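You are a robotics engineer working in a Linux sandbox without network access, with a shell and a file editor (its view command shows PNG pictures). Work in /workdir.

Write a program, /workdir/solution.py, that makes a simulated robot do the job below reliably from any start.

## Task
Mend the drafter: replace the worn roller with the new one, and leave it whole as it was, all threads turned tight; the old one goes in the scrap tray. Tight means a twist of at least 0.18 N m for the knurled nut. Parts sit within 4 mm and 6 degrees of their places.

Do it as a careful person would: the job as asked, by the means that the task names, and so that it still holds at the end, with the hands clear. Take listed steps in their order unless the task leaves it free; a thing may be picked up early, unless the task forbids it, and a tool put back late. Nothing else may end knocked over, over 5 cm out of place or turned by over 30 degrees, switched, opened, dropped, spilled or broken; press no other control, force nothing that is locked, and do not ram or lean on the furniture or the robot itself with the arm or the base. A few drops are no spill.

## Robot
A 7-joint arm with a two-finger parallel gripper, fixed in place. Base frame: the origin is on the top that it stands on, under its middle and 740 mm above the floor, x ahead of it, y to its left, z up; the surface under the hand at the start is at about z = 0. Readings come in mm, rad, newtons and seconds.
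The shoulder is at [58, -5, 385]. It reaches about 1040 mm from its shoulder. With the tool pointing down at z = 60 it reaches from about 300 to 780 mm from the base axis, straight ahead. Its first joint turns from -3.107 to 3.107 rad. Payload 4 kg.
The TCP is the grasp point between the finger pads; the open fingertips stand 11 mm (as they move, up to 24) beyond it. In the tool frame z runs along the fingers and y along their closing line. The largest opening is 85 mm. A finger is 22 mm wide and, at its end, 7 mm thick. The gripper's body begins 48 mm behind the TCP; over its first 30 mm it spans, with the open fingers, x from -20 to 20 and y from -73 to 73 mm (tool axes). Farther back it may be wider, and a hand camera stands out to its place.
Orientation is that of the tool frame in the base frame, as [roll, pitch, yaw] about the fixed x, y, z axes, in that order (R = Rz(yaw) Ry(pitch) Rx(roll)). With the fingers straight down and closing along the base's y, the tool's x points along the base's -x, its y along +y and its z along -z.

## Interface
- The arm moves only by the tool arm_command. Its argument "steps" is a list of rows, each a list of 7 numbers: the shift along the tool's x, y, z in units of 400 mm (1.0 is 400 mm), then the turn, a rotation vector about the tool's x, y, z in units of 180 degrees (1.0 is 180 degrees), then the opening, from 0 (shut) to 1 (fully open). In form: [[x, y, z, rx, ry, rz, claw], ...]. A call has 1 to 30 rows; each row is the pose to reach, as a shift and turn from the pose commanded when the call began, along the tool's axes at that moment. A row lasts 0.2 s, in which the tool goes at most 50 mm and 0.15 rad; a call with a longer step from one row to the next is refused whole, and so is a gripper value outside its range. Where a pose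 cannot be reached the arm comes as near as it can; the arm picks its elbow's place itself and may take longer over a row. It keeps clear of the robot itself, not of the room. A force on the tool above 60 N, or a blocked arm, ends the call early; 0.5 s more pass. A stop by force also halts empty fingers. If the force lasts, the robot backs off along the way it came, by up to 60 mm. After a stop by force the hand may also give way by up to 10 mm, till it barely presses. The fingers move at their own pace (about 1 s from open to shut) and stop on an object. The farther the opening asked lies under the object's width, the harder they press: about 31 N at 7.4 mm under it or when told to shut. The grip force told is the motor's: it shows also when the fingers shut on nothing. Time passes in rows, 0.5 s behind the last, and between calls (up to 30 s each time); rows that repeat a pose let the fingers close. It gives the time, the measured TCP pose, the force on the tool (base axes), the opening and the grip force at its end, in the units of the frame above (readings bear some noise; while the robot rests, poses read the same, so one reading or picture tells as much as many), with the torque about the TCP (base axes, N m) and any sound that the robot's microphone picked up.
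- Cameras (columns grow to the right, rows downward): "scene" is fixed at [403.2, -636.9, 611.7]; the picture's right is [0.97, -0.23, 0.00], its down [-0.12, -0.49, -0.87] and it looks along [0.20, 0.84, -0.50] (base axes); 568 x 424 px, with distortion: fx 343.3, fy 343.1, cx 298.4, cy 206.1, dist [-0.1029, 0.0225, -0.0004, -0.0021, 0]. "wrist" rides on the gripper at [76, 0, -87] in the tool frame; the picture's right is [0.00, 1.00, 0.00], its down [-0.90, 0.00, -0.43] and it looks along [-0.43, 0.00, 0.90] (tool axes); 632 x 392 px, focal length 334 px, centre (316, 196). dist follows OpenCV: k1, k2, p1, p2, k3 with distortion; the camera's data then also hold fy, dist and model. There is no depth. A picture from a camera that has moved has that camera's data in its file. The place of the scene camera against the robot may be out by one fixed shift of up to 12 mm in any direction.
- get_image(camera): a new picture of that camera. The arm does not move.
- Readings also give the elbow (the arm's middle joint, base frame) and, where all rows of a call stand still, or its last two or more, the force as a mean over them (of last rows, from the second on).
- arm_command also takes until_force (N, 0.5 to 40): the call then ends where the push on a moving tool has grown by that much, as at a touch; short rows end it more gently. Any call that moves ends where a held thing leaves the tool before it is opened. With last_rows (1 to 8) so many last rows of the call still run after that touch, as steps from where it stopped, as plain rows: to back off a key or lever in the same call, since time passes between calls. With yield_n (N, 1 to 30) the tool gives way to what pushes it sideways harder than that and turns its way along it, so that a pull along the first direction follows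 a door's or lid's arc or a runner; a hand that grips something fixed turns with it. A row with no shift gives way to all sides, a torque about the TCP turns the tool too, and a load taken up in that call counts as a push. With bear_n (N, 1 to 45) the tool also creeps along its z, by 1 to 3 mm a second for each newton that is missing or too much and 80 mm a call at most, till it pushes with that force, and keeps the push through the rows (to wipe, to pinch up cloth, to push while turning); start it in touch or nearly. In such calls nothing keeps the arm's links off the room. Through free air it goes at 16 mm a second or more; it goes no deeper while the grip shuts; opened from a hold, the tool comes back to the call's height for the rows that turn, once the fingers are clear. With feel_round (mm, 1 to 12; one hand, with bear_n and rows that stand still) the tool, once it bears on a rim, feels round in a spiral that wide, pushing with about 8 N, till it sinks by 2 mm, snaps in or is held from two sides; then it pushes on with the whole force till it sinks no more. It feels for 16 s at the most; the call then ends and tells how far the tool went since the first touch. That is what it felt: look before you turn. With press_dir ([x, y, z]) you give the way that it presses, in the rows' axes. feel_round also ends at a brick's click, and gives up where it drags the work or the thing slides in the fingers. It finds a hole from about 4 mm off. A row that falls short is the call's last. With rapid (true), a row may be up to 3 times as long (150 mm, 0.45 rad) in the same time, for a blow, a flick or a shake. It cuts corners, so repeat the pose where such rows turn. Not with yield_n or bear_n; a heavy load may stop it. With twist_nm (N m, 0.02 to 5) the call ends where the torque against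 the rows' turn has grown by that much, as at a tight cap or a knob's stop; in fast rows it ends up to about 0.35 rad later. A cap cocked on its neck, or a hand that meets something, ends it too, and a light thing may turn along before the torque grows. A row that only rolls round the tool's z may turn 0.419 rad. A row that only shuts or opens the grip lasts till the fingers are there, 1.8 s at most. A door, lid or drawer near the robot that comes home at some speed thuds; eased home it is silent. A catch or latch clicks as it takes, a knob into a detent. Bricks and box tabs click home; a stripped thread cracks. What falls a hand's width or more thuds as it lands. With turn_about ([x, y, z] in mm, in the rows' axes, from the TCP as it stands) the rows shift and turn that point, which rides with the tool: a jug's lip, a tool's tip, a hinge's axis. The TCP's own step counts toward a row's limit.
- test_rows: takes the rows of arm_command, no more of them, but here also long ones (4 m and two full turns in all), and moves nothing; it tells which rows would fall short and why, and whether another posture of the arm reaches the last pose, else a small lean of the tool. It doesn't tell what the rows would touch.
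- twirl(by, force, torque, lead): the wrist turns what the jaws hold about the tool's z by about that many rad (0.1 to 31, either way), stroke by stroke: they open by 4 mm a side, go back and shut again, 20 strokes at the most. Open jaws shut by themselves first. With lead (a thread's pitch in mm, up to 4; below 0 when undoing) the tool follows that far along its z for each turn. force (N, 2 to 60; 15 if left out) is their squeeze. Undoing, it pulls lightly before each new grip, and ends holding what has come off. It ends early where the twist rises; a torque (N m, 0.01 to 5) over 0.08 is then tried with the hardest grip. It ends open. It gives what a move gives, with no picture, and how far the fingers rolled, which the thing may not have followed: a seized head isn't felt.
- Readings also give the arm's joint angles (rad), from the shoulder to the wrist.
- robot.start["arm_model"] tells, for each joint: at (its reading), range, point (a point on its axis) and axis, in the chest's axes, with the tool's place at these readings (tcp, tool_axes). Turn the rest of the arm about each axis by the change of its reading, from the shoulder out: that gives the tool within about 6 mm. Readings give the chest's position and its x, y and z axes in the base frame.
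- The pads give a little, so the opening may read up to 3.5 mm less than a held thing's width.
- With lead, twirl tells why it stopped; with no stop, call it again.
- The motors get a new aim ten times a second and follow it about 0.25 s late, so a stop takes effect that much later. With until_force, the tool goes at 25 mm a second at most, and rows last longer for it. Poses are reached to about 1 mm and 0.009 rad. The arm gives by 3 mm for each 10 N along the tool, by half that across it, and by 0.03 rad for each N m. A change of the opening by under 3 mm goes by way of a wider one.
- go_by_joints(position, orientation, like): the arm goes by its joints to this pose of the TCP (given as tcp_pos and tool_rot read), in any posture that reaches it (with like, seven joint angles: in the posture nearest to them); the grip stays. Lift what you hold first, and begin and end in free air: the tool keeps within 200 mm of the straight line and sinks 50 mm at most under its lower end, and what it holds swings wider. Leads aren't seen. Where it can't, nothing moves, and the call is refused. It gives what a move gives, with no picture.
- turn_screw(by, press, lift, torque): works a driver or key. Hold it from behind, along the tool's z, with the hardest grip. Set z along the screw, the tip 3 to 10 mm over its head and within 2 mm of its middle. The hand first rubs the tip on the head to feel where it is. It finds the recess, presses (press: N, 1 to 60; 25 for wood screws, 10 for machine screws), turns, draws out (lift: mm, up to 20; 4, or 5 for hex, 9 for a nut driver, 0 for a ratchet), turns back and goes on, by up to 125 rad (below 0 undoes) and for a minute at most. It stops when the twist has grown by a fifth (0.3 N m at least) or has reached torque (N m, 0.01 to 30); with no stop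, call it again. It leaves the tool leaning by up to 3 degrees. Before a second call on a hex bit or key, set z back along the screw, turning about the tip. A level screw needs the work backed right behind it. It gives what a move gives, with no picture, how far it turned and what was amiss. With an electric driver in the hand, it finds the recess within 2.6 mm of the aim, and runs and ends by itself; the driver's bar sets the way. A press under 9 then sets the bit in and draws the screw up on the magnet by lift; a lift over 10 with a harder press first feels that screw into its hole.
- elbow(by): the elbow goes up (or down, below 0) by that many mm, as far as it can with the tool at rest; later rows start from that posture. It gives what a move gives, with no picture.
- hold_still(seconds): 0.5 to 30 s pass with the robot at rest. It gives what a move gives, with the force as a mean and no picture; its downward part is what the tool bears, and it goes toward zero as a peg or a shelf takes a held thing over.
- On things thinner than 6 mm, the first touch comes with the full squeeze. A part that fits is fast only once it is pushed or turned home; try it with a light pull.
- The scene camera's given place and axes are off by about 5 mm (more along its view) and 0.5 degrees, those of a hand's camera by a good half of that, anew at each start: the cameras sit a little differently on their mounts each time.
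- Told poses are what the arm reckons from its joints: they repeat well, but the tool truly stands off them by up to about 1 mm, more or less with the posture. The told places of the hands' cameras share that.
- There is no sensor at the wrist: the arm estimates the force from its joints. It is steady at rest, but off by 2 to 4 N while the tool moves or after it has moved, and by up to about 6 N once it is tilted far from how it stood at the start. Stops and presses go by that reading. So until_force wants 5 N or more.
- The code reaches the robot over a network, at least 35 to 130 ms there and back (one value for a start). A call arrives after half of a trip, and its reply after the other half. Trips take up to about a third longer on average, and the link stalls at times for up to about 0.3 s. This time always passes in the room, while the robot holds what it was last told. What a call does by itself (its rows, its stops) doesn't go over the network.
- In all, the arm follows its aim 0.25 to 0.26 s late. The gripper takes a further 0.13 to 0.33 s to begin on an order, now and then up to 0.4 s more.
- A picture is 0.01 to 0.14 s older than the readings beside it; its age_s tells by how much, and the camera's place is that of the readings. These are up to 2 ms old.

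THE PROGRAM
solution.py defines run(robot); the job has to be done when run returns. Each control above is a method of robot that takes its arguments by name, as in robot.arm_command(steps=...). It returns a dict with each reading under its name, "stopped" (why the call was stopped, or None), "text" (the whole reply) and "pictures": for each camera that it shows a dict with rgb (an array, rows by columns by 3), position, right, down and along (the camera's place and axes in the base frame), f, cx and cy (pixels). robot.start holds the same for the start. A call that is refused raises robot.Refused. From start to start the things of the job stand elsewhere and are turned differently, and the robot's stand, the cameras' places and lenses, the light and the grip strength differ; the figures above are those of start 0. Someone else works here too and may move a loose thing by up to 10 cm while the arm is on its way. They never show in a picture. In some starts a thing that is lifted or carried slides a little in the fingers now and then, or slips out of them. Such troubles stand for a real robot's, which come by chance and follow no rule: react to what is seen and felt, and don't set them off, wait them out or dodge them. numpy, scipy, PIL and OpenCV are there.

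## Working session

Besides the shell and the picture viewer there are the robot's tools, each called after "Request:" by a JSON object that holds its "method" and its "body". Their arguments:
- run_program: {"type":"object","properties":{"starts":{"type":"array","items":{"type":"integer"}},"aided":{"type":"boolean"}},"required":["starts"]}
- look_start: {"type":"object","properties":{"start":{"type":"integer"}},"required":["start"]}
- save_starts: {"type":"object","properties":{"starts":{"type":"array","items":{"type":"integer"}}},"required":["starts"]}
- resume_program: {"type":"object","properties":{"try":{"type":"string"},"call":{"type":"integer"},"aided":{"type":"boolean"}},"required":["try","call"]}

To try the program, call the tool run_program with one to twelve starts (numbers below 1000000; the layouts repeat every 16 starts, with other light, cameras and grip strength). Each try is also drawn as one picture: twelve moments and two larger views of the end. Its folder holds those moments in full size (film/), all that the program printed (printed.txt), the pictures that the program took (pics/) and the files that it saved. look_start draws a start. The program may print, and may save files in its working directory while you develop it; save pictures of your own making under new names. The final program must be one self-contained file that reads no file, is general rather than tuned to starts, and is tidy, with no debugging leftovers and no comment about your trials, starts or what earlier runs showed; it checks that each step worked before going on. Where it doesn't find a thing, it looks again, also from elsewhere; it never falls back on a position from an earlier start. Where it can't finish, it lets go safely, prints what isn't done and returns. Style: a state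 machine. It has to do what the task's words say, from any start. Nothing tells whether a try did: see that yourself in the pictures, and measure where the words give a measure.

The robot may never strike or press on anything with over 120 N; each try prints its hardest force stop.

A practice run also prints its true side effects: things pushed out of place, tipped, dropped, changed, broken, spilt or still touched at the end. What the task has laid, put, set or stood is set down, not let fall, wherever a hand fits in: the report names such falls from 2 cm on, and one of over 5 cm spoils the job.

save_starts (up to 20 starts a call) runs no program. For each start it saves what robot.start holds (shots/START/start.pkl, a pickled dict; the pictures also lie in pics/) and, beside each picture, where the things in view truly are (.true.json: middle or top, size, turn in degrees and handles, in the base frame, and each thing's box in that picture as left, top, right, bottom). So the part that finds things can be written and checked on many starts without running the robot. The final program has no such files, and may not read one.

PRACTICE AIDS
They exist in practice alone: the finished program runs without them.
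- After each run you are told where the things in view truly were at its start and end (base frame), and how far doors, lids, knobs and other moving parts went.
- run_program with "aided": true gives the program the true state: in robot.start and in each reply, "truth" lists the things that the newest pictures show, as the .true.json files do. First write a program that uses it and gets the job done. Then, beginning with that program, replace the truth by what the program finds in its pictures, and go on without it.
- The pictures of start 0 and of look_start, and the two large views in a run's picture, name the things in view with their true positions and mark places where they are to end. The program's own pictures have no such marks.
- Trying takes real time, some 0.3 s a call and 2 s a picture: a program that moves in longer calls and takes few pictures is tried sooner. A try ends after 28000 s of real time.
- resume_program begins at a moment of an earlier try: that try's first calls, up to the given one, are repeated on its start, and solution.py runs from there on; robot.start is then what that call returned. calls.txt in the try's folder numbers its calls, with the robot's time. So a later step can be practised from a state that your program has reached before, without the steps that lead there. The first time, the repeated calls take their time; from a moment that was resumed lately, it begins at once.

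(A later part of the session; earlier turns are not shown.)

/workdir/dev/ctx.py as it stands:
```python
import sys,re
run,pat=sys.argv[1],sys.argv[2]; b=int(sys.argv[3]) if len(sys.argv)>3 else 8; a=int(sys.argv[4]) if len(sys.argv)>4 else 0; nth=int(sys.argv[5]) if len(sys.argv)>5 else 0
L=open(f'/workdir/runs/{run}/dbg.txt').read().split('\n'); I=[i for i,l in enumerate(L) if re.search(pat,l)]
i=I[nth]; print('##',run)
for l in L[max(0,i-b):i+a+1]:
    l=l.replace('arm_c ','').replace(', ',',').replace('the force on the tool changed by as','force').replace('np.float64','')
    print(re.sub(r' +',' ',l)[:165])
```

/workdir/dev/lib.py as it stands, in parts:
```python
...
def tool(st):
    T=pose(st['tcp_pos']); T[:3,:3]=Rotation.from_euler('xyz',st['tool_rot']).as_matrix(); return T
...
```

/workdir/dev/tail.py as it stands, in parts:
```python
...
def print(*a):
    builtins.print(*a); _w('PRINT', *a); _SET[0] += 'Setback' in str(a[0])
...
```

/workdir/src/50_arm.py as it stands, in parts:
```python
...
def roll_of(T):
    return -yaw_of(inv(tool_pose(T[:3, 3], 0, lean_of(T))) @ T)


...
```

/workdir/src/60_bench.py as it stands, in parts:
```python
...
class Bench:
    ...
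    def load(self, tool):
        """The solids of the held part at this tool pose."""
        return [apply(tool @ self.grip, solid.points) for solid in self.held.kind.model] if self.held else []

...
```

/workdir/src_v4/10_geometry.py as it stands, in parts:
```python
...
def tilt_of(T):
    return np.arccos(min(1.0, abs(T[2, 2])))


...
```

Request:
{"method": "run_program", "body": {"starts": [28,58,59,8,2,3,5,60,13,62], "aided": true}}

```text
start 28: the program ran to its end; ended at 917 s after 481 calls; force stops 0; side effects: draft arm on the floor; picture: runs/020_start28/film.png
truly, at the start (base frame, mm): drafter stand middle [550.0, 111.0, 49.0], turned -4.0 degrees; roller middle [500.0, 114.0, 62.0], turned -4.0 degrees; roller middle [310.0, 49.0, 23.0], turned 99.0 degrees; roller middle [599.0, 107.0, 62.0], turned -4.0 degrees; weighting arm middle [550.0, 111.0, 80.0], turned -4.0 degrees; knurled nut middle [456.0, 117.0, 98.0], turned -4.0 degrees; knurled nut middle [643.0, 104.0, 98.0], turned -4.0 degrees; worn roller middle [550.0, 111.0, 62.0], turned -4.0 degrees; draft scrap top [822.0, 124.0, 4.0], turned -2.0 degrees; spare roller board middle [307.0, 133.0, 17.0], turned -16.0 degrees
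truly, at the end (base frame, mm): drafter stand middle [550.0, 111.0, 49.0], turned -4.0 degrees; roller middle [500.0, 114.0, 62.0], turned -4.0 degrees; roller middle [310.0, 49.0, 23.0], turned 99.0 degrees; roller middle [599.0, 107.0, 62.0], turned -4.0 degrees; weighting arm middle [259.0, -436.0, -730.0], turned 78.0 degrees; knurled nut middle [386.0, -4.0, 8.0], turned 135.0 degrees; knurled nut middle [712.0, -15.0, 8.0], turned 143.0 degrees; worn roller middle [550.0, 111.0, 62.0], turned -4.0 degrees; draft scrap top [822.0, 124.0, 4.0], turned -2.0 degrees
solution.py:1686: UserWarning: Gimbal lock detected. Setting third angle to zero since it is not possible to uniquely determine all angles.
  r = old(self, *a, **k); after(self, r, *a); return r
The near nut is lying or held awkwardly.
Setback (find the weighting arm): the weighting arm is nowhere to be seen
Setback (find the weighting arm): the weighting arm is nowhere to be seen
Setback (find the weighting arm): the weighting arm is nowhere to be seen
Not done: could not find the weighting arm, nor do the steps after it.
The roller is in its place on the stand.
The worn roller is in its place on the stand.
The roller is in its place on the stand.
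The weighting arm is out of sight.
The near nut is lying ready on the bench.
The far nut is lying ready on the bench.
The new roller is lying ready on the bench.

start 58: the program ran to its end; ended at 1217 s after 652 calls; force stops 0; side effects: none; picture: runs/020_start58/film.png
truly, at the start (base frame, mm): drafter stand middle [74.0, -568.0, 49.0], turned -72.0 degrees; roller middle [58.0, -521.0, 62.0], turned -72.0 degrees; roller middle [123.0, -271.0, 23.0], turned -179.0 degrees; roller middle [90.0, -616.0, 62.0], turned -72.0 degrees; weighting arm middle [74.0, -568.0, 80.0], turned -72.0 degrees; knurled nut middle [45.0, -479.0, 98.0], turned -72.0 degrees; knurled nut middle [104.0, -657.0, 98.0], turned -72.0 degrees; worn roller middle [74.0, -568.0, 62.0], turned -72.0 degrees; draft scrap top [172.0, -820.0, 4.0], turned -61.0 degrees; drafter leaflet middle [429.0, -576.0, 133.0], turned -87.0 degrees; spare roller board middle [165.0, -292.0, 17.0], turned -87.0 degrees
truly, at the end (base frame, mm): drafter stand middle [74.0, -568.0, 49.0], turned -72.0 degrees; roller middle [58.0, -521.0, 62.0], turned -72.0 degrees; roller middle [75.0, -569.0, 62.0], turned 108.0 degrees; roller middle [90.0, -616.0, 62.0], turned -72.0 degrees; weighting arm middle [74.0, -568.0, 80.0], turned 109.0 degrees; knurled nut middle [45.0, -479.0, 98.0], turned 173.0 degrees; knurled nut middle [104.0, -657.0, 98.0], turned 109.0 degrees; worn roller middle [166.0, -807.0, 18.0], turned -62.0 degrees; draft scrap top [171.0, -821.0, 4.0], turned -61.0 degrees
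injection: the near nut is not where it should be
The near nut is lying or held awkwardly.
The weighting arm is lying or held awkwardly.
Setback (set aside the weighting arm): the weighting arm is not where it should be
The weighting arm is lying or held awkwardly.
The weighting arm is lying or held awkwardly.
Setback (fit the new roller): something is in the way of the fingers at the new roller
Setback (fit the new roller): something is in the way of the fingers at the new roller
The near nut bore a twist of 0.28 N m.
The far nut bore a twist of 0.37 N m.
Done: the new roller is in, both nuts are tight and the worn roller is in the tray.

start 59: the program ran to its end; ended at 1210 s after 642 calls; force stops 0; side effects: none; picture: runs/020_start59/film.png
truly, at the start (base frame, mm): drafter stand middle [546.0, 109.0, 49.0], turned -55.0 degrees; roller middle [517.0, 150.0, 62.0], turned -55.0 degrees; roller middle [304.0, 213.0, 20.0], turned 76.0 degrees; roller middle [574.0, 68.0, 62.0], turned -55.0 degrees; weighting arm middle [546.0, 109.0, 80.0], turned -55.0 degrees; knurled nut middle [492.0, 186.0, 98.0], turned -55.0 degrees; knurled nut middle [599.0, 32.0, 98.0], turned -55.0 degrees; worn roller middle [546.0, 109.0, 62.0], turned -55.0 degrees; draft scrap top [776.0, 95.0, 4.0], turned 18.0 degrees; drafter leaflet middle [492.0, 404.0, 133.0], turned 10.0 degrees; spare roller board middle [240.0, 133.0, 17.0], turned 2.0 degrees
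truly, at the end (base frame, mm): drafter stand middle [546.0, 109.0, 49.0], turned -55.0 degrees; roller middle [517.0, 150.0, 62.0], turned -55.0 degrees; roller middle [546.0, 108.0, 62.0], turned 125.0 degrees; roller middle [574.0, 68.0, 62.0], turned -55.0 degrees; weighting arm middle [546.0, 108.0, 80.0], turned 125.0 degrees; knurled nut middle [492.0, 186.0, 98.0], turned -171.0 degrees; knurled nut middle [599.0, 32.0, 98.0], turned -163.0 degrees; worn roller middle [762.0, 90.0, 18.0], turned -163.0 degrees; draft scrap top [777.0, 95.0, 4.0], turned 18.0 degrees; drafter leaflet middle [492.0, 404.0, 133.0], turned 10.0 degrees
solution.py:1686: UserWarning: Gimbal lock detected. Setting third angle to zero since it is not possible to uniquely determine all angles.
  r = old(self, *a, **k); after(self, r, *a); return r
The near nut is lying or held awkwardly.
The weighting arm is lying or held awkwardly.
The weighting arm is lying or held awkwardly.
The near nut bore a twist of 0.64 N m.
The far nut bore a twist of 0.48 N m.
Done: the new roller is in, both nuts are tight and the worn roller is in the tray.

start 8: the program ran to its end; ended at 848 s after 415 calls; force stops 0; side effects: none; picture: runs/020_start8/film.png
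truly, at the start (base frame, mm): drafter stand middle [315.0, 399.0, 49.0], turned 34.0 degrees; roller middle [273.0, 371.0, 62.0], turned 34.0 degrees; roller middle [108.0, 434.0, 18.0], turned 140.0 degrees; roller middle [356.0, 427.0, 62.0], turned 34.0 degrees; weighting arm middle [315.0, 399.0, 80.0], turned 34.0 degrees; knurled nut middle [237.0, 346.0, 98.0], turned 34.0 degrees; knurled nut middle [393.0, 451.0, 98.0], turned 34.0 degrees; worn roller middle [315.0, 399.0, 62.0], turned 34.0 degrees; draft scrap top [486.0, 631.0, 4.0], turned -134.0 degrees; spare roller board middle [88.0, 326.0, 17.0], turned 56.0 degrees; drafter leaflet middle [93.0, 724.0, 133.0], turned 54.0 degrees
truly, at the end (base frame, mm): drafter stand middle [315.0, 399.0, 49.0], turned 34.0 degrees; roller middle [273.0, 371.0, 62.0], turned 34.0 degrees; roller middle [108.0, 434.0, 18.0], turned 140.0 degrees; roller middle [356.0, 427.0, 62.0], turned 34.0 degrees; weighting arm middle [244.0, 596.0, 13.0], turned -124.0 degrees; knurled nut middle [9.0, 477.0, 8.0], turned -43.0 degrees; worn roller middle [315.0, 399.0, 62.0], turned 34.0 degrees; draft scrap top [486.0, 631.0, 4.0], turned -134.0 degrees; drafter leaflet middle [93.0, 725.0, 133.0], turned 54.0 degrees; scrap tray middle [486.0, 631.0, 16.0], turned -134.0 degrees
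solution.py:1686: UserWarning: Gimbal lock detected. Setting third angle to zero since it is not possible to uniquely determine all angles.
  r = old(self, *a, **k); after(self, r, *a); return r
injection: the near nut is not where it should be
The near nut is lying or held awkwardly.
Setback (set aside the near nut): the near nut is not where it should be
The near nut is lying or held awkwardly.
The weighting arm is lying or held awkwardly.
Setback (set aside the weighting arm): the weighting arm met nothing to rest on
Setback (set aside the weighting arm): the weighting arm met nothing to rest on
Setback (set aside the weighting arm): the weighting arm met nothing to rest on
Setback (set aside the weighting arm): the weighting arm met nothing to rest on
Setback (set aside the weighting arm): the weighting arm met nothing to rest on
Setback (set aside the weighting arm): the weighting arm met nothing to rest on
Setback (set aside the weighting arm): the weighting arm met nothing to rest on
Setback (set aside the weighting arm): the part slipped out of the fingers
The weighting arm is lying or held awkwardly.
Not done: could not set aside the weighting arm, nor do the steps after it.
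The roller is in its place on the stand.
The worn roller is in its place on the stand.
The roller is in its place on the stand.
The weighting arm is lying or held awkwardly.
The near nut is lying ready on the bench.
The far nut is lying ready on the bench.
The new roller is lying ready on the bench.

start 2: the program ran to its end; ended at 533 s after 267 calls; force stops 0; side effects: none; picture: runs/020_start2/film.png
truly, at the start (base frame, mm): drafter stand middle [348.0, 465.0, 49.0], turned -18.0 degrees; roller middle [300.0, 481.0, 62.0], turned -18.0 degrees; roller middle [129.0, 428.0, 14.0], turned -144.0 degrees; roller middle [395.0, 450.0, 62.0], turned -18.0 degrees; weighting arm middle [348.0, 465.0, 80.0], turned -18.0 degrees; knurled nut middle [258.0, 494.0, 98.0], turned -18.0 degrees; knurled nut middle [437.0, 437.0, 98.0], turned -18.0 degrees; worn roller middle [348.0, 465.0, 62.0], turned -18.0 degrees; draft scrap top [446.0, 692.0, 4.0], turned 47.0 degrees; spare roller board middle [86.0, 322.0, 17.0], turned 38.0 degrees; drafter leaflet middle [87.0, 738.0, 133.0], turned 31.0 degrees
truly, at the end (base frame, mm): drafter stand middle [348.0, 466.0, 49.0], turned -18.0 degrees; roller middle [300.0, 481.0, 62.0], turned -18.0 degrees; roller middle [129.0, 428.0, 14.0], turned -144.0 degrees; roller middle [395.0, 450.0, 62.0], turned -18.0 degrees; weighting arm middle [246.0, 114.0, 10.0], turned -71.0 degrees; knurled nut middle [150.0, 543.0, 8.0], turned -176.0 degrees; knurled nut middle [282.0, 339.0, 8.0], turned 132.0 degrees; worn roller middle [348.0, 465.0, 62.0], turned -18.0 degrees; draft scrap top [446.0, 692.0, 4.0], turned 47.0 degrees; spare roller board middle [86.0, 322.0, 17.0], turned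 38.0 degrees
injection: a move ended early: stopped in row 7: the held thing left the tool; the commanded pose is now the measured one
The near nut is lying or held awkwardly.
The weighting arm is lying or held awkwardly.
Setback (set aside the weighting arm): the place is out of reach
Setback (set aside the weighting arm): the place is out of reach
Setback (set aside the weighting arm): the place is out of reach
Setback (set aside the weighting arm): the place is out of reach
Setback (set aside the weighting arm): the place is out of reach
Setback (set aside the weighting arm): the place is out of reach
Setback (set aside the weighting arm): the place is out of reach
Setback (set aside the weighting arm): the place is out of reach
Not done: could not set aside the weighting arm, nor do the steps after it.
The roller is in its place on the stand.
The worn roller is in its place on the stand.
The roller is in its place on the stand.
The weighting arm is lying or held awkwardly.
The near nut is lying ready on the bench.
The far nut is lying ready on the bench.
The new roller is lying ready on the bench.

start 3: the program ran to its end; ended at 305 s after 161 calls; force stops 0; side effects: none; picture: runs/020_start3/film.png
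truly, at the start (base frame, mm): drafter stand middle [492.0, 235.0, 49.0], turned 33.0 degrees; roller middle [450.0, 208.0, 62.0], turned 33.0 degrees; roller middle [359.0, 368.0, 14.0], turned 44.0 degrees; roller middle [534.0, 262.0, 62.0], turned 33.0 degrees; weighting arm middle [492.0, 235.0, 80.0], turned 33.0 degrees; knurled nut middle [413.0, 184.0, 98.0], turned 33.0 degrees; knurled nut middle [571.0, 286.0, 98.0], turned 33.0 degrees; worn roller middle [492.0, 235.0, 62.0], turned 33.0 degrees; draft scrap top [544.0, 515.0, 4.0], turned 61.0 degrees; drafter leaflet middle [165.0, 489.0, 133.0], turned 50.0 degrees; spare roller board middle [183.0, 117.0, 17.0], turned 59.0 degrees
truly, at the end (base frame, mm): drafter stand middle [492.0, 235.0, 49.0], turned 33.0 degrees; roller middle [450.0, 208.0, 62.0], turned 33.0 degrees; roller middle [359.0, 368.0, 14.0], turned 44.0 degrees; roller middle [534.0, 262.0, 62.0], turned 33.0 degrees; weighting arm middle [492.0, 235.0, 80.0], turned 33.0 degrees; knurled nut middle [267.0, 220.0, 8.0], turned 84.0 degrees; knurled nut middle [571.0, 286.0, 98.0], turned 33.0 degrees; worn roller middle [492.0, 235.0, 62.0], turned 33.0 degrees; draft scrap top [544.0, 515.0, 4.0], turned 61.0 degrees; spare roller board middle [183.0, 117.0, 17.0], turned 59.0 degrees; drafter leaflet middle [157.0, 489.0, 133.0], turned 46.0 degrees
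injection: the near nut is not where it should be
The near nut is lying or held awkwardly.
Setback (set aside the near nut): a move ended early: out of reach
Setback (set aside the near nut): a move ended early: out of reach
Setback (set aside the near nut): a move ended early: out of reach
Setback (set aside the near nut): a move ended early: out of reach
Setback (set aside the near nut): a move ended early: out of reach
Setback (set aside the near nut): a move ended early: out of reach
Setback (set aside the near nut): a move ended early: out of reach
Setback (set aside the near nut): a move ended early: out of reach
Setback (put down): a move ended early: out of reach
Setback (put down): a move ended early: out of reach
DEV ABORT

start 5: the program ran to its end; ended at 1282 s after 669 calls; force stops 0; side effects: none; picture: runs/020_start5/film.png
truly, at the start (base frame, mm): drafter stand middle [120.0, 553.0, 49.0], turned 60.0 degrees; roller middle [96.0, 509.0, 62.0], turned 60.0 degrees; roller middle [51.0, 309.0, 23.0], turned -117.0 degrees; roller middle [145.0, 596.0, 62.0], turned 60.0 degrees; weighting arm middle [120.0, 553.0, 80.0], turned 60.0 degrees; knurled nut middle [74.0, 471.0, 98.0], turned 60.0 degrees; knurled nut middle [167.0, 634.0, 98.0], turned 60.0 degrees; worn roller middle [120.0, 553.0, 62.0], turned 60.0 degrees; draft scrap top [68.0, 831.0, 4.0], turned 111.0 degrees; drafter leaflet middle [-245.0, 534.0, 133.0], turned 91.0 degrees; spare roller board middle [19.0, 328.0, 17.0], turned 103.0 degrees
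truly, at the end (base frame, mm): drafter stand middle [120.0, 553.0, 49.0], turned 60.0 degrees; roller middle [96.0, 509.0, 62.0], turned 60.0 degrees; roller middle [120.0, 553.0, 62.0], turned -120.0 degrees; roller middle [145.0, 596.0, 62.0], turned 60.0 degrees; weighting arm middle [120.0, 553.0, 80.0], turned 60.0 degrees; knurled nut middle [74.0, 471.0, 98.0], turned 147.0 degrees; knurled nut middle [167.0, 634.0, 98.0], turned -75.0 degrees; worn roller middle [76.0, 818.0, 18.0], turned -69.0 degrees; draft scrap top [68.0, 831.0, 4.0], turned 111.0 degrees; spare roller board middle [19.0, 328.0, 17.0], turned 103.0 degrees
solution.py:1686: UserWarning: Gimbal lock detected. Setting third angle to zero since it is not possible to uniquely determine all angles.
  r = old(self, *a, **k); after(self, r, *a); return r
The near nut is lying or held awkwardly.
Setback (set aside the near nut): the near nut is not where it should be
The near nut is lying or held awkwardly.
The weighting arm is lying or held awkwardly.
The near nut bore a twist of 0.46 N m.
The far nut bore a twist of 0.40 N m.
Done: the new roller is in, both nuts are tight and the worn roller is in the tray.

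start 60: the program ran to its end; ended at 632 s after 324 calls; force stops 0; side effects: none; picture: runs/020_start60/film.png
truly, at the start (base frame, mm): drafter stand middle [550.0, 110.0, 49.0], turned -4.0 degrees; roller middle [500.0, 114.0, 62.0], turned -4.0 degrees; roller middle [310.0, 49.0, 23.0], turned 99.0 degrees; roller middle [599.0, 107.0, 62.0], turned -4.0 degrees; weighting arm middle [550.0, 110.0, 80.0], turned -4.0 degrees; knurled nut middle [456.0, 117.0, 98.0], turned -4.0 degrees; knurled nut middle [643.0, 104.0, 98.0], turned -4.0 degrees; worn roller middle [550.0, 110.0, 62.0], turned -4.0 degrees; draft scrap top [822.0, 123.0, 4.0], turned -2.0 degrees; spare roller board middle [307.0, 132.0, 17.0], turned -16.0 degrees; drafter leaflet middle [553.0, 404.0, 133.0], turned 9.0 degrees; scrap tray middle [822.0, 123.0, 16.0], turned -2.0 degrees
truly, at the end (base frame, mm): drafter stand middle [550.0, 110.0, 49.0], turned -4.0 degrees; roller middle [500.0, 114.0, 62.0], turned -4.0 degrees; roller middle [310.0, 49.0, 23.0], turned 99.0 degrees; weighting arm middle [440.0, -64.0, 10.0], turned -164.0 degrees; knurled nut middle [387.0, -5.0, 8.0], turned 105.0 degrees; knurled nut middle [712.0, -16.0, 8.0], turned 145.0 degrees; worn roller middle [550.0, 110.0, 62.0], turned -4.0 degrees; spare roller board middle [307.0, 132.0, 17.0], turned -16.0 degrees
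solution.py:1686: UserWarning: Gimbal lock detected. Setting third angle to zero since it is not possible to uniquely determine all angles.
  r = old(self, *a, **k); after(self, r, *a); return r
The near nut is lying or held awkwardly.
The weighting arm is lying or held awkwardly.
Setback (find the weighting arm): a move ended early: out of reach
Setback (find the weighting arm): a move ended early: out of reach
Setback (find the weighting arm): a move ended early: out of reach
Setback (find the weighting arm): a move ended early: out of reach
Setback (find the weighting arm): a move ended early: out of reach
Setback (find the weighting arm): a move ended early: out of reach
Setback (find the weighting arm): a move ended early: out of reach
Setback (find the weighting arm): a move ended early: out of reach
Setback (get clear): a move ended early: out of reach
Not done: could not find the weighting arm, nor do the steps after it.
The roller is in its place on the stand.
The worn roller is in its place on the stand.
The roller is in its place on the stand.
The weighting arm is out of sight.
The near nut is lying ready on the bench.
The far nut is lying ready on the bench.
The new roller is lying ready on the bench.

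start 13: the program ran to its end; ended at 430 s after 224 calls; force stops 0; side effects: none; picture: runs/020_start13/film.png
truly, at the start (base frame, mm): drafter stand middle [590.0, -14.0, 49.0], turned -20.0 degrees; roller middle [543.0, 3.0, 62.0], turned -20.0 degrees; roller middle [359.0, -46.0, 20.0], turned 27.0 degrees; roller middle [637.0, -31.0, 62.0], turned -20.0 degrees; weighting arm middle [590.0, -14.0, 80.0], turned -20.0 degrees; knurled nut middle [502.0, 18.0, 98.0], turned -20.0 degrees; knurled nut middle [679.0, -45.0, 98.0], turned -20.0 degrees; worn roller middle [590.0, -14.0, 62.0], turned -20.0 degrees; draft scrap top [846.0, 28.0, 4.0], turned 0.0 degrees
truly, at the end (base frame, mm): drafter stand middle [590.0, -14.0, 49.0], turned -20.0 degrees; roller middle [543.0, 3.0, 62.0], turned -20.0 degrees; roller middle [354.0, -47.0, 20.0], turned 25.0 degrees; roller middle [637.0, -31.0, 62.0], turned -20.0 degrees; weighting arm middle [590.0, -14.0, 80.0], turned -20.0 degrees; knurled nut middle [428.0, -32.0, 15.0], turned -180.0 degrees; knurled nut middle [679.0, -45.0, 98.0], turned -20.0 degrees; worn roller middle [590.0, -14.0, 62.0], turned -20.0 degrees; draft scrap top [846.0, 28.0, 4.0], turned 0.0 degrees; spare roller board middle [298.0, 34.0, 17.0], turned 5.0 degrees; drafter leaflet middle [562.0, 306.0, 133.0], turned 7.0 degrees
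solution.py:1686: UserWarning: Gimbal lock detected. Setting third angle to zero since it is not possible to uniquely determine all angles.
  r = old(self, *a, **k); after(self, r, *a); return r
injection: something is in the way of the fingers at the near nut
The near nut is lying or held awkwardly.
Setback (set aside the near nut): something is in the way of the fingers at the near nut
Setback (set aside the near nut): something is in the way of the fingers at the near nut
Setback (set aside the near nut): something is in the way of the fingers at the near nut
Setback (set aside the near nut): something is in the way of the fingers at the near nut
Setback (set aside the near nut): something is in the way of the fingers at the near nut
Setback (set aside the near nut): something is in the way of the fingers at the near nut
Setback (set aside the near nut): something is in the way of the fingers at the near nut
Setback (set aside the near nut): something is in the way of the fingers at the near nut
Not done: could not set aside the near nut, nor do the steps after it.
The roller is in its place on the stand.
The worn roller is in its place on the stand.
The roller is in its place on the stand.
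The weighting arm is in its place on the stand.
The near nut is lying or held awkwardly.
The far nut is in its place on the stand.
The new roller is lying ready on the bench.

start 62: the program ran to its end; ended at 795 s after 436 calls; force stops 0; side effects: draft arm on the floor; picture: runs/020_start62/film.png
truly, at the start (base frame, mm): drafter stand middle [501.0, 34.0, 49.0], turned 38.0 degrees; roller middle [462.0, 3.0, 62.0], turned 38.0 degrees; roller middle [311.0, 68.0, 14.0], turned -168.0 degrees; roller middle [540.0, 65.0, 62.0], turned 38.0 degrees; weighting arm middle [501.0, 34.0, 80.0], turned 38.0 degrees; knurled nut middle [427.0, -24.0, 98.0], turned 38.0 degrees; knurled nut middle [575.0, 92.0, 98.0], turned 38.0 degrees; worn roller middle [501.0, 34.0, 62.0], turned 38.0 degrees; draft scrap top [752.0, 126.0, 4.0], turned -8.0 degrees; drafter leaflet middle [498.0, 377.0, 133.0], turned 5.0 degrees
truly, at the end (base frame, mm): drafter stand middle [501.0, 34.0, 49.0], turned 38.0 degrees; roller middle [462.0, 3.0, 62.0], turned 38.0 degrees; roller middle [311.0, 68.0, 14.0], turned -168.0 degrees; roller middle [540.0, 65.0, 62.0], turned 38.0 degrees; weighting arm middle [602.0, -276.0, -730.0], turned -101.0 degrees; knurled nut middle [627.0, -31.0, 8.0], turned 104.0 degrees; worn roller middle [501.0, 34.0, 62.0], turned 38.0 degrees; draft scrap top [752.0, 126.0, 4.0], turned -8.0 degrees
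solution.py:1686: UserWarning: Gimbal lock detected. Setting third angle to zero since it is not possible to uniquely determine all angles.
  r = old(self, *a, **k); after(self, r, *a); return r
injection: something is in the way of the fingers at the near nut
The near nut is lying or held awkwardly.
Setback (set aside the near nut): the near nut is not where it should be
The near nut is lying or held awkwardly.
injection: a move ended early: out of reach
Setback (find the weighting arm): a move ended early: stopped in row 12: the arm was blocked (hand on something outside); the commanded pose is now the measured one
Setback (find the weighting arm): the weighting arm is nowhere to be seen
Setback (find the weighting arm): the weighting arm is nowhere to be seen
Setback (find the weighting arm): the weighting arm is nowhere to be seen
Not done: could not find the weighting arm, nor do the steps after it.
The roller is in its place on the stand.
The worn roller is in its place on the stand.
The roller is in its place on the stand.
The weighting arm is out of sight.
The near nut is lying ready on the bench.
The far nut is lying ready on the bench.
The new roller is lying ready on the bench.
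```

```bash
cd /workdir; python3 dev/ctx.py 020_start60 "out of reach" 22 8 0; python3 dev/ctx.py 020_start3 "out of reach" 14 8 0
```

```text
## 020_start60
293 pic wrist arm[222,-39,13] t90
 agree red 0.90
 sight weighting arm (221.6 -39.3 13.8 | 90.1 -0.0 173.8) lift 0.0
294 t583 n20 uf [257.7,-39.0,111.8] roll 0.09 tilt 0.454 F [-0.8,1.0,0.8] M 0.25 w 25.4 0.2 
295 t587 n17 uf [257.8,-39.1,72.0] roll 0.09 tilt 0.454 F [-0.5,0.8,0.7] M 0.12 w 25.4 0.0 
296 pic wrist arm[222,-39,13] t90
 agree red 0.88
 sight weighting arm (221.6 -39.3 13.8 | 90.1 -0.0 173.8) lift 0.0
297 t589 n4 uf [258.2,-38.3,66.1] roll 0.08 tilt 0.454 F [-0.3,0.3,1.5] M 0.03 w 25.4 0.0 
298 t592 n13 uf [257.6,-39.8,36.8] roll 0.09 tilt 0.454 F [-0.2,0.8,1.3] M -0.04 w 25.4 0.0 
299 t594 n3 [257.6,-39.7,37.0] roll 0.09 tilt 0.448 F [-0.5,1.6,2.4] M -0.07 w 12.1 28.2 
300 t596 n10 uf [258.3,-39.8,58.8] roll 0.09 tilt 0.456 F [-0.7,-0.7,-1.8] M -0.17 w 12.1 27.5 
301 t602 n13 [473.2,-56.4,88.7] roll 0.74 tilt 1.074 F [-2.0,2.1,-1.5] M -0.02 w 12.1 28.0 
302 t607 n20 uf [474.1,-56.2,39.2] roll 0.74 tilt 1.073 F [-2.9,1.3,-0.8] M 0.09 w 12.1 27.5 
303 t609 n9 uf [474.9,-56.6,31.1] roll 0.75 tilt 1.076 F [-1.7,-0.1,0.9] M -0.07 w 12.1 28.2 stopped in row 7: force much a 
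304 t610 n6 uf [475.0,-56.6,31.2] roll 0.74 tilt 1.073 F [-2.6,1.0,1.8] M -0.11 w 12.1 27.6 stopped in row 3: force much a 
 lower gap 1.086550697118117 off (-0.6 0.7 0.8 | 0.1 0.0 -0.1)
305 t612 n3 [474.7,-56.0,30.7] roll 0.74 tilt 1.073 F [-2.4,1.1,0.6] M -0.12 w 25.7 0.5 
306 t612 n2 [483.4,-80.0,46.6] roll 0.79 tilt 1.073 F [-1.9,1.6,-0.4] M -0.11 w 25.7 0.0 
307 t615 n4 [483.3,-79.0,159.9] roll 0.78 tilt 1.067 F [-0.9,0.5,-0.6] M -0.1 w 25.7 0.1 
===== FIND weighting arm call 307
308 t616 n5 [483.8,-79.8,198.7] roll 0.78 tilt 1.063 F [-1.7,1.4,0.0] M -0.18 w 85.0 0.0 
PRINT Setback (find the weighting arm): a move ended early: out of reach
309 t617 n3 [483.7,-79.8,198.5] roll 0.78 tilt 1.063 F [-1.9,1.8,0.0] M -0.15 w 85.0 0.0 
===== FIND weighting arm call 309
310 t618 n4 [484.5,-80.5,207.1] roll 0.78 tilt 1.056 F [-2.0,0.5,0.4] M -0.16 w 85.0 0.1 
PRINT Setback (find the weighting arm): a move ended early: out of reach
311 t619 n3 [484.5,-80.5,207.3] roll 0.78 tilt 1.056 F [-2.3,0.3,0.9] M -0.24 w 85.0 0.0 
===== FIND weighting arm call 311
312 t620 n4 [485.7,-81.0,216.5] roll 0.78 tilt 1.044 F [-1.8,1.5,-0.4] M -0.09 w 85.0 0.0 
PRINT Setback (find the weighting arm): a move ended early: out of reach
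## 020_start3
 matches ['0.44@382,35']
122 t232 n6 [380.0,35.0,160.4] roll 1.57 tilt 0.008 F [0.5,-0.4,-1.3] M 0.26 w 84.7 0.1 
123 pic wrist nut[378,38,15] t90
124 t236 n12 [382.5,33.9,159.7] roll 0.00 tilt 0.002 F [0.0,-0.7,-1.1] M 0.18 w 84.7 0.0 
125 pic wrist nut[378,38,15] t90
126 t239 n12 [382.4,35.1,160.4] roll -1.57 tilt 0.007 F [0.6,-0.5,-0.7] M 0.06 w 84.7 0.1 
127 pic wrist nut[378,38,15] t90
 fit 3 v ['gold'] q0.34 (378.4 37.4 6.4 | -7.6 -27.2 -59.1) d (1.1 -1.0 -7.5 | -7.6 -27.2 1.8) 
 fit 3 v ['gold'] q0.42 (380.5 35.3 16.8 | -179.8 -75.5 119.6) d (3.3 -0.2 -3.5 | 0.9 -21.1 -0.2) 
 settle 0.75 (378.8 38.8 13.9 | 0.0 -83.4 -60.9) guess (381.8 34.8 11.0 | 0.0 0.0 40.0)
PRINT The near nut is lying or held awkwardly.
===== PARK near nut call 127
 grasp (370.8 53.1 24.4 | -0.0 57.4 119.1) rel (-8.5 0.0 17.5 | 0.0 -26.0 0.0) hits 0
128 t242 n9 [377.4,42.9,160.7] roll -1.42 tilt 0.430 F [-1.2,-0.5,1.0] M 0.26 w 43.9 0.1 
PRINT Setback (set aside the near nut): a move ended early: out of reach
129 t243 n3 [377.2,42.6,160.7] roll -1.42 tilt 0.430 F [-1.0,-0.3,1.1] M 0.23 w 43.9 0.2 
===== PARK near nut call 129
 grasp (370.8 53.1 24.4 | -0.0 57.4 119.1) rel (-8.5 0.0 17.5 | 0.0 -26.0 0.0) hits 0
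130 t244 n6 [378.1,42.4,161.4] roll -1.41 tilt 0.443 F [-0.9,-0.5,1.3] M 0.27 w 43.9 0.1 
PRINT Setback (set aside the near nut): a move ended early: out of reach
131 t245 n3 [378.1,42.4,161.5] roll -1.41 tilt 0.445 F [-1.0,-0.4,1.5] M 0.25 w 43.9 0.0 
===== PARK near nut call 131
 grasp (372.6 49.9 30.2 | 0.0 -23.4 -60.9) rel (14.7 0.0 14.5 | 0.0 60.0 0.0) hits 0
```

```bash
cd /workdir; python3 dev/ctx.py 020_start8 "met nothing" 26 8 0; python3 dev/ctx.py 020_start2 "place is out of reach" 6 0 0; python3 dev/ctx.py 020_start13 "INJECT near" 0 36 0
```

```text
## 020_start8
346 t689 n12 [165.7,424.9,160.4] roll -0.00 tilt 0.002 F [1.3,-1.2,-1.6] M 0.22 w 85.1 0.0 
347 pic wrist arm[164,432,18] t89
348 t692 n12 [164.9,424.6,159.4] roll -1.57 tilt 0.003 F [1.4,0.6,-0.2] M -0.07 w 85.1 0.1 
349 pic wrist arm[164,432,18] t89
 fit 3 v ['red'] q0.28 (161.4 432.1 17.7 | -1.3 1.4 -139.6) d (1.5 -4.8 1.2 | -1.3 1.4 1.1) 
 fit 3 v ['red'] q0.67 (166.3 429.2 16.5 | -76.3 -2.7 -140.7) d (-0.4 0.0 0.5 | 1.5 0.1 0.1) 
 settle 0.83 (171.6 422.9 18.5 | 103.7 -2.7 -140.7) guess (165.1 424.4 13.0 | 0.0 0.0 -140.0)
PRINT The weighting arm is lying or held awkwardly.
===== PARK weighting arm call 349
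 grasp (185.4 447.1 40.7 | 13.7 -2.7 -140.7) rel (-25.0 25.0 4.2 | -90.0 0.0 0.0) hits 0
350 t698 n8 [179.8,453.4,160.3] roll -0.62 tilt 0.240 F [-0.6,-0.7,0.2] M 0.14 w 25.1 0.1 
351 pic wrist arm[164,432,18] t89
 agree red 0.86
 sight weighting arm (171.6 422.9 18.5 | 103.7 -2.7 -140.7) lift 0.0
352 t703 n20 uf [179.8,453.6,110.2] roll -0.62 tilt 0.240 F [0.6,0.5,1.7] M 0.28 w 25.1 0.1 
353 t706 n15 uf [180.1,453.8,74.9] roll -0.63 tilt 0.246 F [0.5,0.4,1.6] M 0.15 w 25.1 0.1 
354 pic wrist arm[164,432,18] t89
 agree red 0.93
 sight weighting arm (171.6 422.9 18.5 | 103.7 -2.7 -140.7) lift 0.0
355 t708 n4 uf [180.8,452.8,70.1] roll -0.62 tilt 0.245 F [0.8,0.8,1.3] M 0.04 w 25.1 0.2 
356 t711 n14 uf [185.5,447.0,41.3] roll -0.60 tilt 0.245 F [-0.2,1.4,0.9] M 0.29 w 25.1 0.0 
357 t713 n3 [185.5,447.1,41.7] roll -0.60 tilt 0.244 F [0.1,1.6,1.5] M 0.37 w 12.2 37.9 
358 t716 n10 uf [185.1,447.3,63.3] roll -0.60 tilt 0.245 F [1.1,-0.7,-3.7] M 0.17 w 12.2 37.6 
359 t720 n14 [291.7,596.0,92.8] roll -0.15 tilt 1.018 F [0.0,0.5,-1.3] M 0.16 w 12.2 37.7 
360 t725 n20 uf [291.6,596.4,43.6] roll -0.16 tilt 1.016 F [1.1,1.5,-1.7] M 0.24 w 12.2 38.2 
361 t728 n10 uf [292.1,596.3,24.2] roll -0.16 tilt 1.015 F [0.6,-0.4,3.6] M 0.13 w 12.2 38.0 
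PRINT Setback (set aside the weighting arm): the weighting arm met nothing to rest on
362 t729 n3 [292.1,596.3,24.2] roll -0.16 tilt 1.015 F [0.7,-0.1,3.7] M 0.15 w 12.2 37.8 
363 t731 n10 uf [292.4,596.1,43.7] roll -0.16 tilt 1.009 F [0.2,0.5,-2.6] M 0.24 w 12.2 37.8 
===== PARK weighting arm call 363
364 t734 n4 [290.8,596.5,81.2] roll -0.15 tilt 1.014 F [1.1,1.2,-3.2] M 0.42 w 12.2 37.6 
365 t739 n20 uf [291.1,596.6,31.1] roll -0.15 tilt 1.014 F [0.3,0.8,-0.6] M 0.22 w 12.2 37.9 
366 t740 n5 uf [291.6,596.5,24.3] roll -0.15 tilt 1.023 F [0.1,-1.7,3.3] M 0.2 w 12.2 37.9 
PRINT Setback (set aside the weighting arm): the weighting arm met nothing to rest on
367 t742 n3 [291.7,596.5,24.3] roll -0.15 tilt 1.023 F [0.4,-1.5,3.3] M 0.23 w 12.2 38.2 
## 020_start2
258 pic wrist arm[246,114,10] t180
 fit 3 v ['red'] q0.82 (245.6 113.9 -0.5 | -0.0 -0.4 -71.2) d (-1.4 -0.9 -4.5 | -0.0 -0.4 0.3) 
 fit 3 v ['red'] q0.82 (245.6 114.0 -0.5 | 0.2 -0.4 -71.2) d (-1.3 -1.2 -4.5 | -3.7 -2.5 0.5) 
 settle 0.70 (245.6 114.0 8.0 | 180.0 -0.4 -71.2) guess (247.4 116.8 13.0 | 0.0 0.0 -70.0)
PRINT The weighting arm is lying or held awkwardly.
===== PARK weighting arm call 258
PRINT Setback (set aside the weighting arm): the place is out of reach
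## 020_start13
INJECT near nut
 grasp (434.6 80.6 27.8 | -0.0 -30.0 -150.0) rel (-8.0 0.0 19.8 | 0.0 -30.0 0.0) hits 0
94 t189 n5 [428.0,76.5,329.9] roll 1.36 tilt 0.004 F [2.2,-0.4,1.6] M -0.01 w 43.7 0.1 
95 t192 n10 [435.1,80.5,330.3] roll 0.31 tilt 0.522 F [-0.4,0.3,-0.4] M -0.06 w 43.7 0.0 
96 t194 n5 [434.5,80.1,159.5] roll 0.31 tilt 0.527 F [0.0,-0.2,0.1] M -0.07 w 43.7 0.1 
97 pic wrist nut[428,77,8] t0
 agree gold 0.79
 sight near nut (427.7 76.6 7.9 | -0.0 0.0 -90.0) lift 6.0
98 t198 n20 uf [434.4,80.3,110.1] roll 0.31 tilt 0.527 F [1.6,-0.5,3.2] M -0.2 w 43.7 0.0 
99 t203 n20 uf [435.1,80.5,63.7] roll 0.31 tilt 0.527 F [0.5,-0.9,0.8] M -0.17 w 43.7 0.1 
100 pic wrist nut[428,77,8] t0
 agree gold 0.79
 sight near nut (427.7 76.6 7.9 | -0.0 0.0 -90.0) lift 6.0
101 t204 n4 uf [434.8,80.9,57.9] roll 0.31 tilt 0.520 F [-0.2,-1.6,1.0] M -0.17 w 43.7 0.0 
102 t208 n14 uf [434.3,80.4,27.5] roll 0.31 tilt 0.520 F [0.4,-0.4,1.5] M -0.09 w 43.7 0.0 
103 t210 n3 [434.5,80.3,27.6] roll 0.31 tilt 0.520 F [0.1,-0.3,0.8] M -0.05 w 29.6 39.9 
104 t211 n6 uf [434.6,80.9,38.2] roll 0.31 tilt 0.520 F [-0.4,-0.4,-1.3] M 0.01 w 29.6 39.6 
105 t216 n17 [427.0,-52.6,67.1] roll 1.71 tilt 1.047 F [3.0,0.6,4.4] M 0.51 w 29.6 39.7 
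106 t220 n20 uf [427.6,-51.2,26.2] roll 1.71 tilt 1.047 F [3.6,2.5,5.5] M 0.4 w 29.6 39.9 stopped in row 19: force much 
107 t222 n7 uf [428.0,-51.3,25.6] roll 1.71 tilt 1.046 F [2.8,0.9,4.4] M 0.33 w 29.6 39.7 stopped in row 3: force much a 
108 t223 n7 uf [428.1,-51.2,25.9] roll 1.71 tilt 1.047 F [3.4,1.3,6.7] M 0.37 w 29.6 39.7 stopped in row 3: force much a 
 lower gap 3.531375855200327 off (-3.5 0.6 -0.5 | -0.2 -0.0 -0.0)
109 t225 n3 [426.3,-50.4,27.1] roll 1.71 tilt 1.049 F [0.3,2.0,7.9] M 0.37 w 43.7 0.1 
110 t226 n2 [427.5,-51.5,56.1] roll 1.71 tilt 1.045 F [1.8,2.2,3.5] M 0.2 w 43.7 0.1 
111 t227 n4 [426.8,-52.0,160.5] roll 1.72 tilt 1.049 F [3.3,2.7,4.2] M 0.38 w 43.7 0.0 
112 pic wrist nut[428,-32,15] t90
 agree gold 0.65
 sight near nut (427.4 -32.2 14.7 | 90.0 90.0 0.0) lift 6.0
 grasp (427.4 -17.8 28.1 | 0.0 -30.0 -90.0) rel (-13.4 0.0 -14.4 | 180.0 -60.0 180.0) hits 2
113 t230 n12 [427.2,-17.5,159.5] roll 1.62 tilt 0.524 F [-0.4,0.3,-0.1] M 0.0 w 43.7 0.1 
114 pic wrist nut[428,-32,15] t90
 agree gold 0.78
 sight near nut (427.4 -32.2 14.7 | 90.0 90.0 0.0) lift 6.0
115 t235 n20 uf [427.1,-17.5,110.0] roll 1.62 tilt 0.524 F [-0.7,1.4,0.3] M -0.05 w 43.7 0.0 
116 t240 n20 uf [427.4,-17.6,64.2] roll 1.62 tilt 0.522 F [-0.1,-0.1,1.6] M 0.0 w 43.7 0.2 
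117 pic wrist nut[428,-32,15] t90
 agree gold 0.68
```

```bash
cd /workdir; cat > dev/joints.py <<'E'
from lib import *
run=sys.argv[1]; a,b=int(sys.argv[2]),int(sys.argv[3])
for e in load(run+'/'):
    if a<=e['n']<=b: T=tool(e['state']); print(e['n'],T[:3,3].round(),'roll %.2f tilt %.2f'%(roll_of(T),tilt_of(T)),e['state']['joint angles'],e['state']['elbow'])
E
cd dev; python3 joints.py 020_start3 80 130; cd ..;  python3 dev/ctx.py 020_start3 "out of reach" 1 22 2 | cut -c1-120; python3 dev/ctx.py 020_start13 "injection: some" 6 0 0;  grep grasp runs/020_start13/dbg.txt | tail -9 | cut -c1-120
```

```text
86 [248. 300.  73.] roll 0.04 tilt 0.01 [1.007, 0.761, -0.003, 2.173, 0.017, 0.213, 0.019] [219.0, 242.0, 690.0]
92 [247. 300. 160.] roll 0.03 tilt 0.00 [0.997, 0.524, -0.017, 2.149, 0.019, 0.466, 0.016] [177.9, 174.1, 749.1]
94 [252. 307. 160.] roll 0.04 tilt 0.53 [1.012, 0.843, -0.009, 1.59, 0.017, 1.239, 0.017] [231.0, 262.9, 665.0]
97 [253. 307.  64.] roll 0.04 tilt 0.52 [1.016, 1.021, -0.009, 1.597, 0.026, 1.044, 0.005] [253.9, 302.1, 605.0]
113 [368.  52. 160.] roll -1.22 tilt 1.05 [1.785, 1.395, 1.148, 2.239, -0.403, 0.541, -1.576] [-18.8, 407.9, 453.2]
117 [359.  22. 390.] roll -1.57 tilt 0.00 [1.497, 0.382, 1.874, 1.936, -0.374, 1.339, -1.007] [86.1, 161.1, 772.8]
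119 [360.  23. 390.] roll -0.00 tilt 0.00 [1.881, 0.059, 1.922, 1.932, -0.059, 1.23, 0.136] [63.9, 34.0, 804.0]
121 [359.  22. 390.] roll 1.57 tilt 0.00 [2.065, 0.042, 2.093, 1.936, -0.04, 1.225, 1.682] [62.0, 27.9, 804.8]
123 [380.  35. 160.] roll 1.57 tilt 0.01 [2.691, -0.581, 2.471, 2.257, 0.74, 0.538, 0.88] [272.0, -84.0, 739.1]
125 [382.  34. 160.] roll 0.00 tilt 0.00 [2.695, -0.576, 2.492, 2.255, 0.716, 0.522, -0.661] [271.1, -82.0, 740.0]
127 [382.  35. 160.] roll -1.57 tilt 0.01 [2.728, -0.56, 2.534, 2.26, 0.686, 0.499, -2.204] [269.0, -73.0, 743.0]
## 020_start3
142 t273 n18 [268.2,224.0,79.7] roll 2.38 tilt 0.644 F [-0.7,-0.1,-0.6] M 0.18 w 28.9 30.7 
PRINT Setback (set aside the near nut): a move ended early: out of reach
143 t274 n3 [268.5,223.9,79.5] roll 2.38 tilt 0.644 F [-0.9,-0.3,-0.7] M 0.18 w 28.9 31.0 
===== PARK near nut call 143
144 t276 n7 [268.5,223.9,79.5] roll 2.38 tilt 0.644 F [-1.1,-0.4,-0.6] M 0.17 w 28.9 30.6 
PRINT Setback (set aside the near nut): a move ended early: out of reach
145 t278 n3 [268.5,223.9,79.5] roll 2.38 tilt 0.644 F [-1.1,-0.4,-0.5] M 0.19 w 28.9 30.6 
===== PARK near nut call 145
146 t280 n7 [268.0,224.8,79.3] roll 2.38 tilt 0.656 F [-0.4,-0.6,-0.3] M 0.28 w 28.9 29.9 
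PRINT Setback (set aside the near nut): a move ended early: out of reach
147 t281 n3 [268.2,224.9,79.4] roll 2.38 tilt 0.657 F [-0.2,-0.4,-0.1] M 0.28 w 28.9 30.8 
===== PARK near nut call 147
148 t283 n7 [268.2,224.9,79.4] roll 2.38 tilt 0.657 F [-0.6,-0.3,0.0] M 0.29 w 28.9 30.9 
PRINT Setback (set aside the near nut): a move ended early: out of reach
149 t284 n3 [268.2,224.9,79.3] roll 2.38 tilt 0.657 F [-0.8,-0.1,0.0] M 0.33 w 28.9 30.7 
===== PARK near nut call 149
150 t286 n7 [268.2,225.0,79.1] roll 2.39 tilt 0.663 F [-0.7,-0.5,0.2] M 0.28 w 28.9 30.8 
PRINT Setback (set aside the near nut): a move ended early: out of reach
151 t288 n3 [268.2,224.9,79.1] roll 2.39 tilt 0.663 F [-0.8,-0.2,0.2] M 0.28 w 28.9 31.1 
===== PARK near nut call 151
152 t290 n7 [268.5,225.8,78.9] roll 2.39 tilt 0.663 F [-1.2,-0.5,0.1] M 0.23 w 28.9 31.3 
PRINT Setback (set aside the near nut): a move ended early: out of reach
153 t291 n3 [268.4,225.7,78.9] roll 2.39 tilt 0.663 F [-1.4,-0.5,0.2] M 0.23 w 28.9 30.4 
===== PARK near nut call 153
## 020_start13
119 t242 n2 uf [426.7,-17.5,58.9] roll 1.62 tilt 0.520 F [-2.4,0.7,1.5] M 0.06 w 43.7 0.0 
120 t244 n14 uf [426.5,-17.5,55.7] roll 1.62 tilt 0.520 F [-1.5,2.7,2.5] M 0.03 w 43.7 0.1 stopped in row 4: force much a 
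121 t245 n13 uf [426.6,-16.9,55.1] roll 1.62 tilt 0.519 F [-4.4,1.1,2.0] M 0.19 w 43.7 0.1 stopped in row 3: force much a 
122 t246 n12 uf [426.3,-16.4,54.2] roll 1.62 tilt 0.526 F [-3.6,1.5,1.0] M 0.14 w 43.7 0.1 stopped in row 3: force much a 
123 t247 n12 uf [426.2,-16.8,53.4] roll 1.62 tilt 0.529 F [-0.8,1.2,-0.9] M 0.05 w 43.7 0.1 stopped in row 3: force much a 
124 t248 n12 uf [426.4,-16.9,53.8] roll 1.63 tilt 0.525 F [-4.3,2.7,0.7] M 0.15 w 43.7 0.0 stopped in row 3: force much a 
PRINT injection: something is in the way of the fingers at the near nut
    grasp (427.4 -17.8 28.1 | 0.0 -30.0 -90.0) rel (-13.4 0.0 -14.4 | 180.0 -60.0 180.0) hits 2
    grasp (427.1 -47.6 26.3 | 0.0 -33.6 93.8) rel (14.7 0.0 14.5 | 0.0 60.0 0.0) hits 1
    grasp (427.1 -47.6 26.3 | 0.0 -33.6 93.8) rel (14.7 0.0 14.5 | 0.0 60.0 0.0) hits 1
    grasp (427.1 -47.6 26.3 | 0.0 -33.6 93.8) rel (14.7 0.0 14.5 | 0.0 60.0 0.0) hits 1
    grasp (427.1 -47.6 26.3 | 0.0 -33.6 93.8) rel (14.7 0.0 14.5 | 0.0 60.0 0.0) hits 1
    grasp (427.1 -47.6 26.3 | 0.0 -33.6 93.8) rel (14.7 0.0 14.5 | 0.0 60.0 0.0) hits 1
    grasp (427.1 -47.6 26.3 | 0.0 -33.6 93.8) rel (14.7 0.0 14.5 | 0.0 60.0 0.0) hits 1
    grasp (427.1 -47.6 26.3 | 0.0 -33.6 93.8) rel (14.7 0.0 14.5 | 0.0 60.0 0.0) hits 1
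    grasp (427.1 -47.6 26.3 | 0.0 -33.6 93.8) rel (14.7 0.0 14.5 | 0.0 60.0 0.0) hits 1
```

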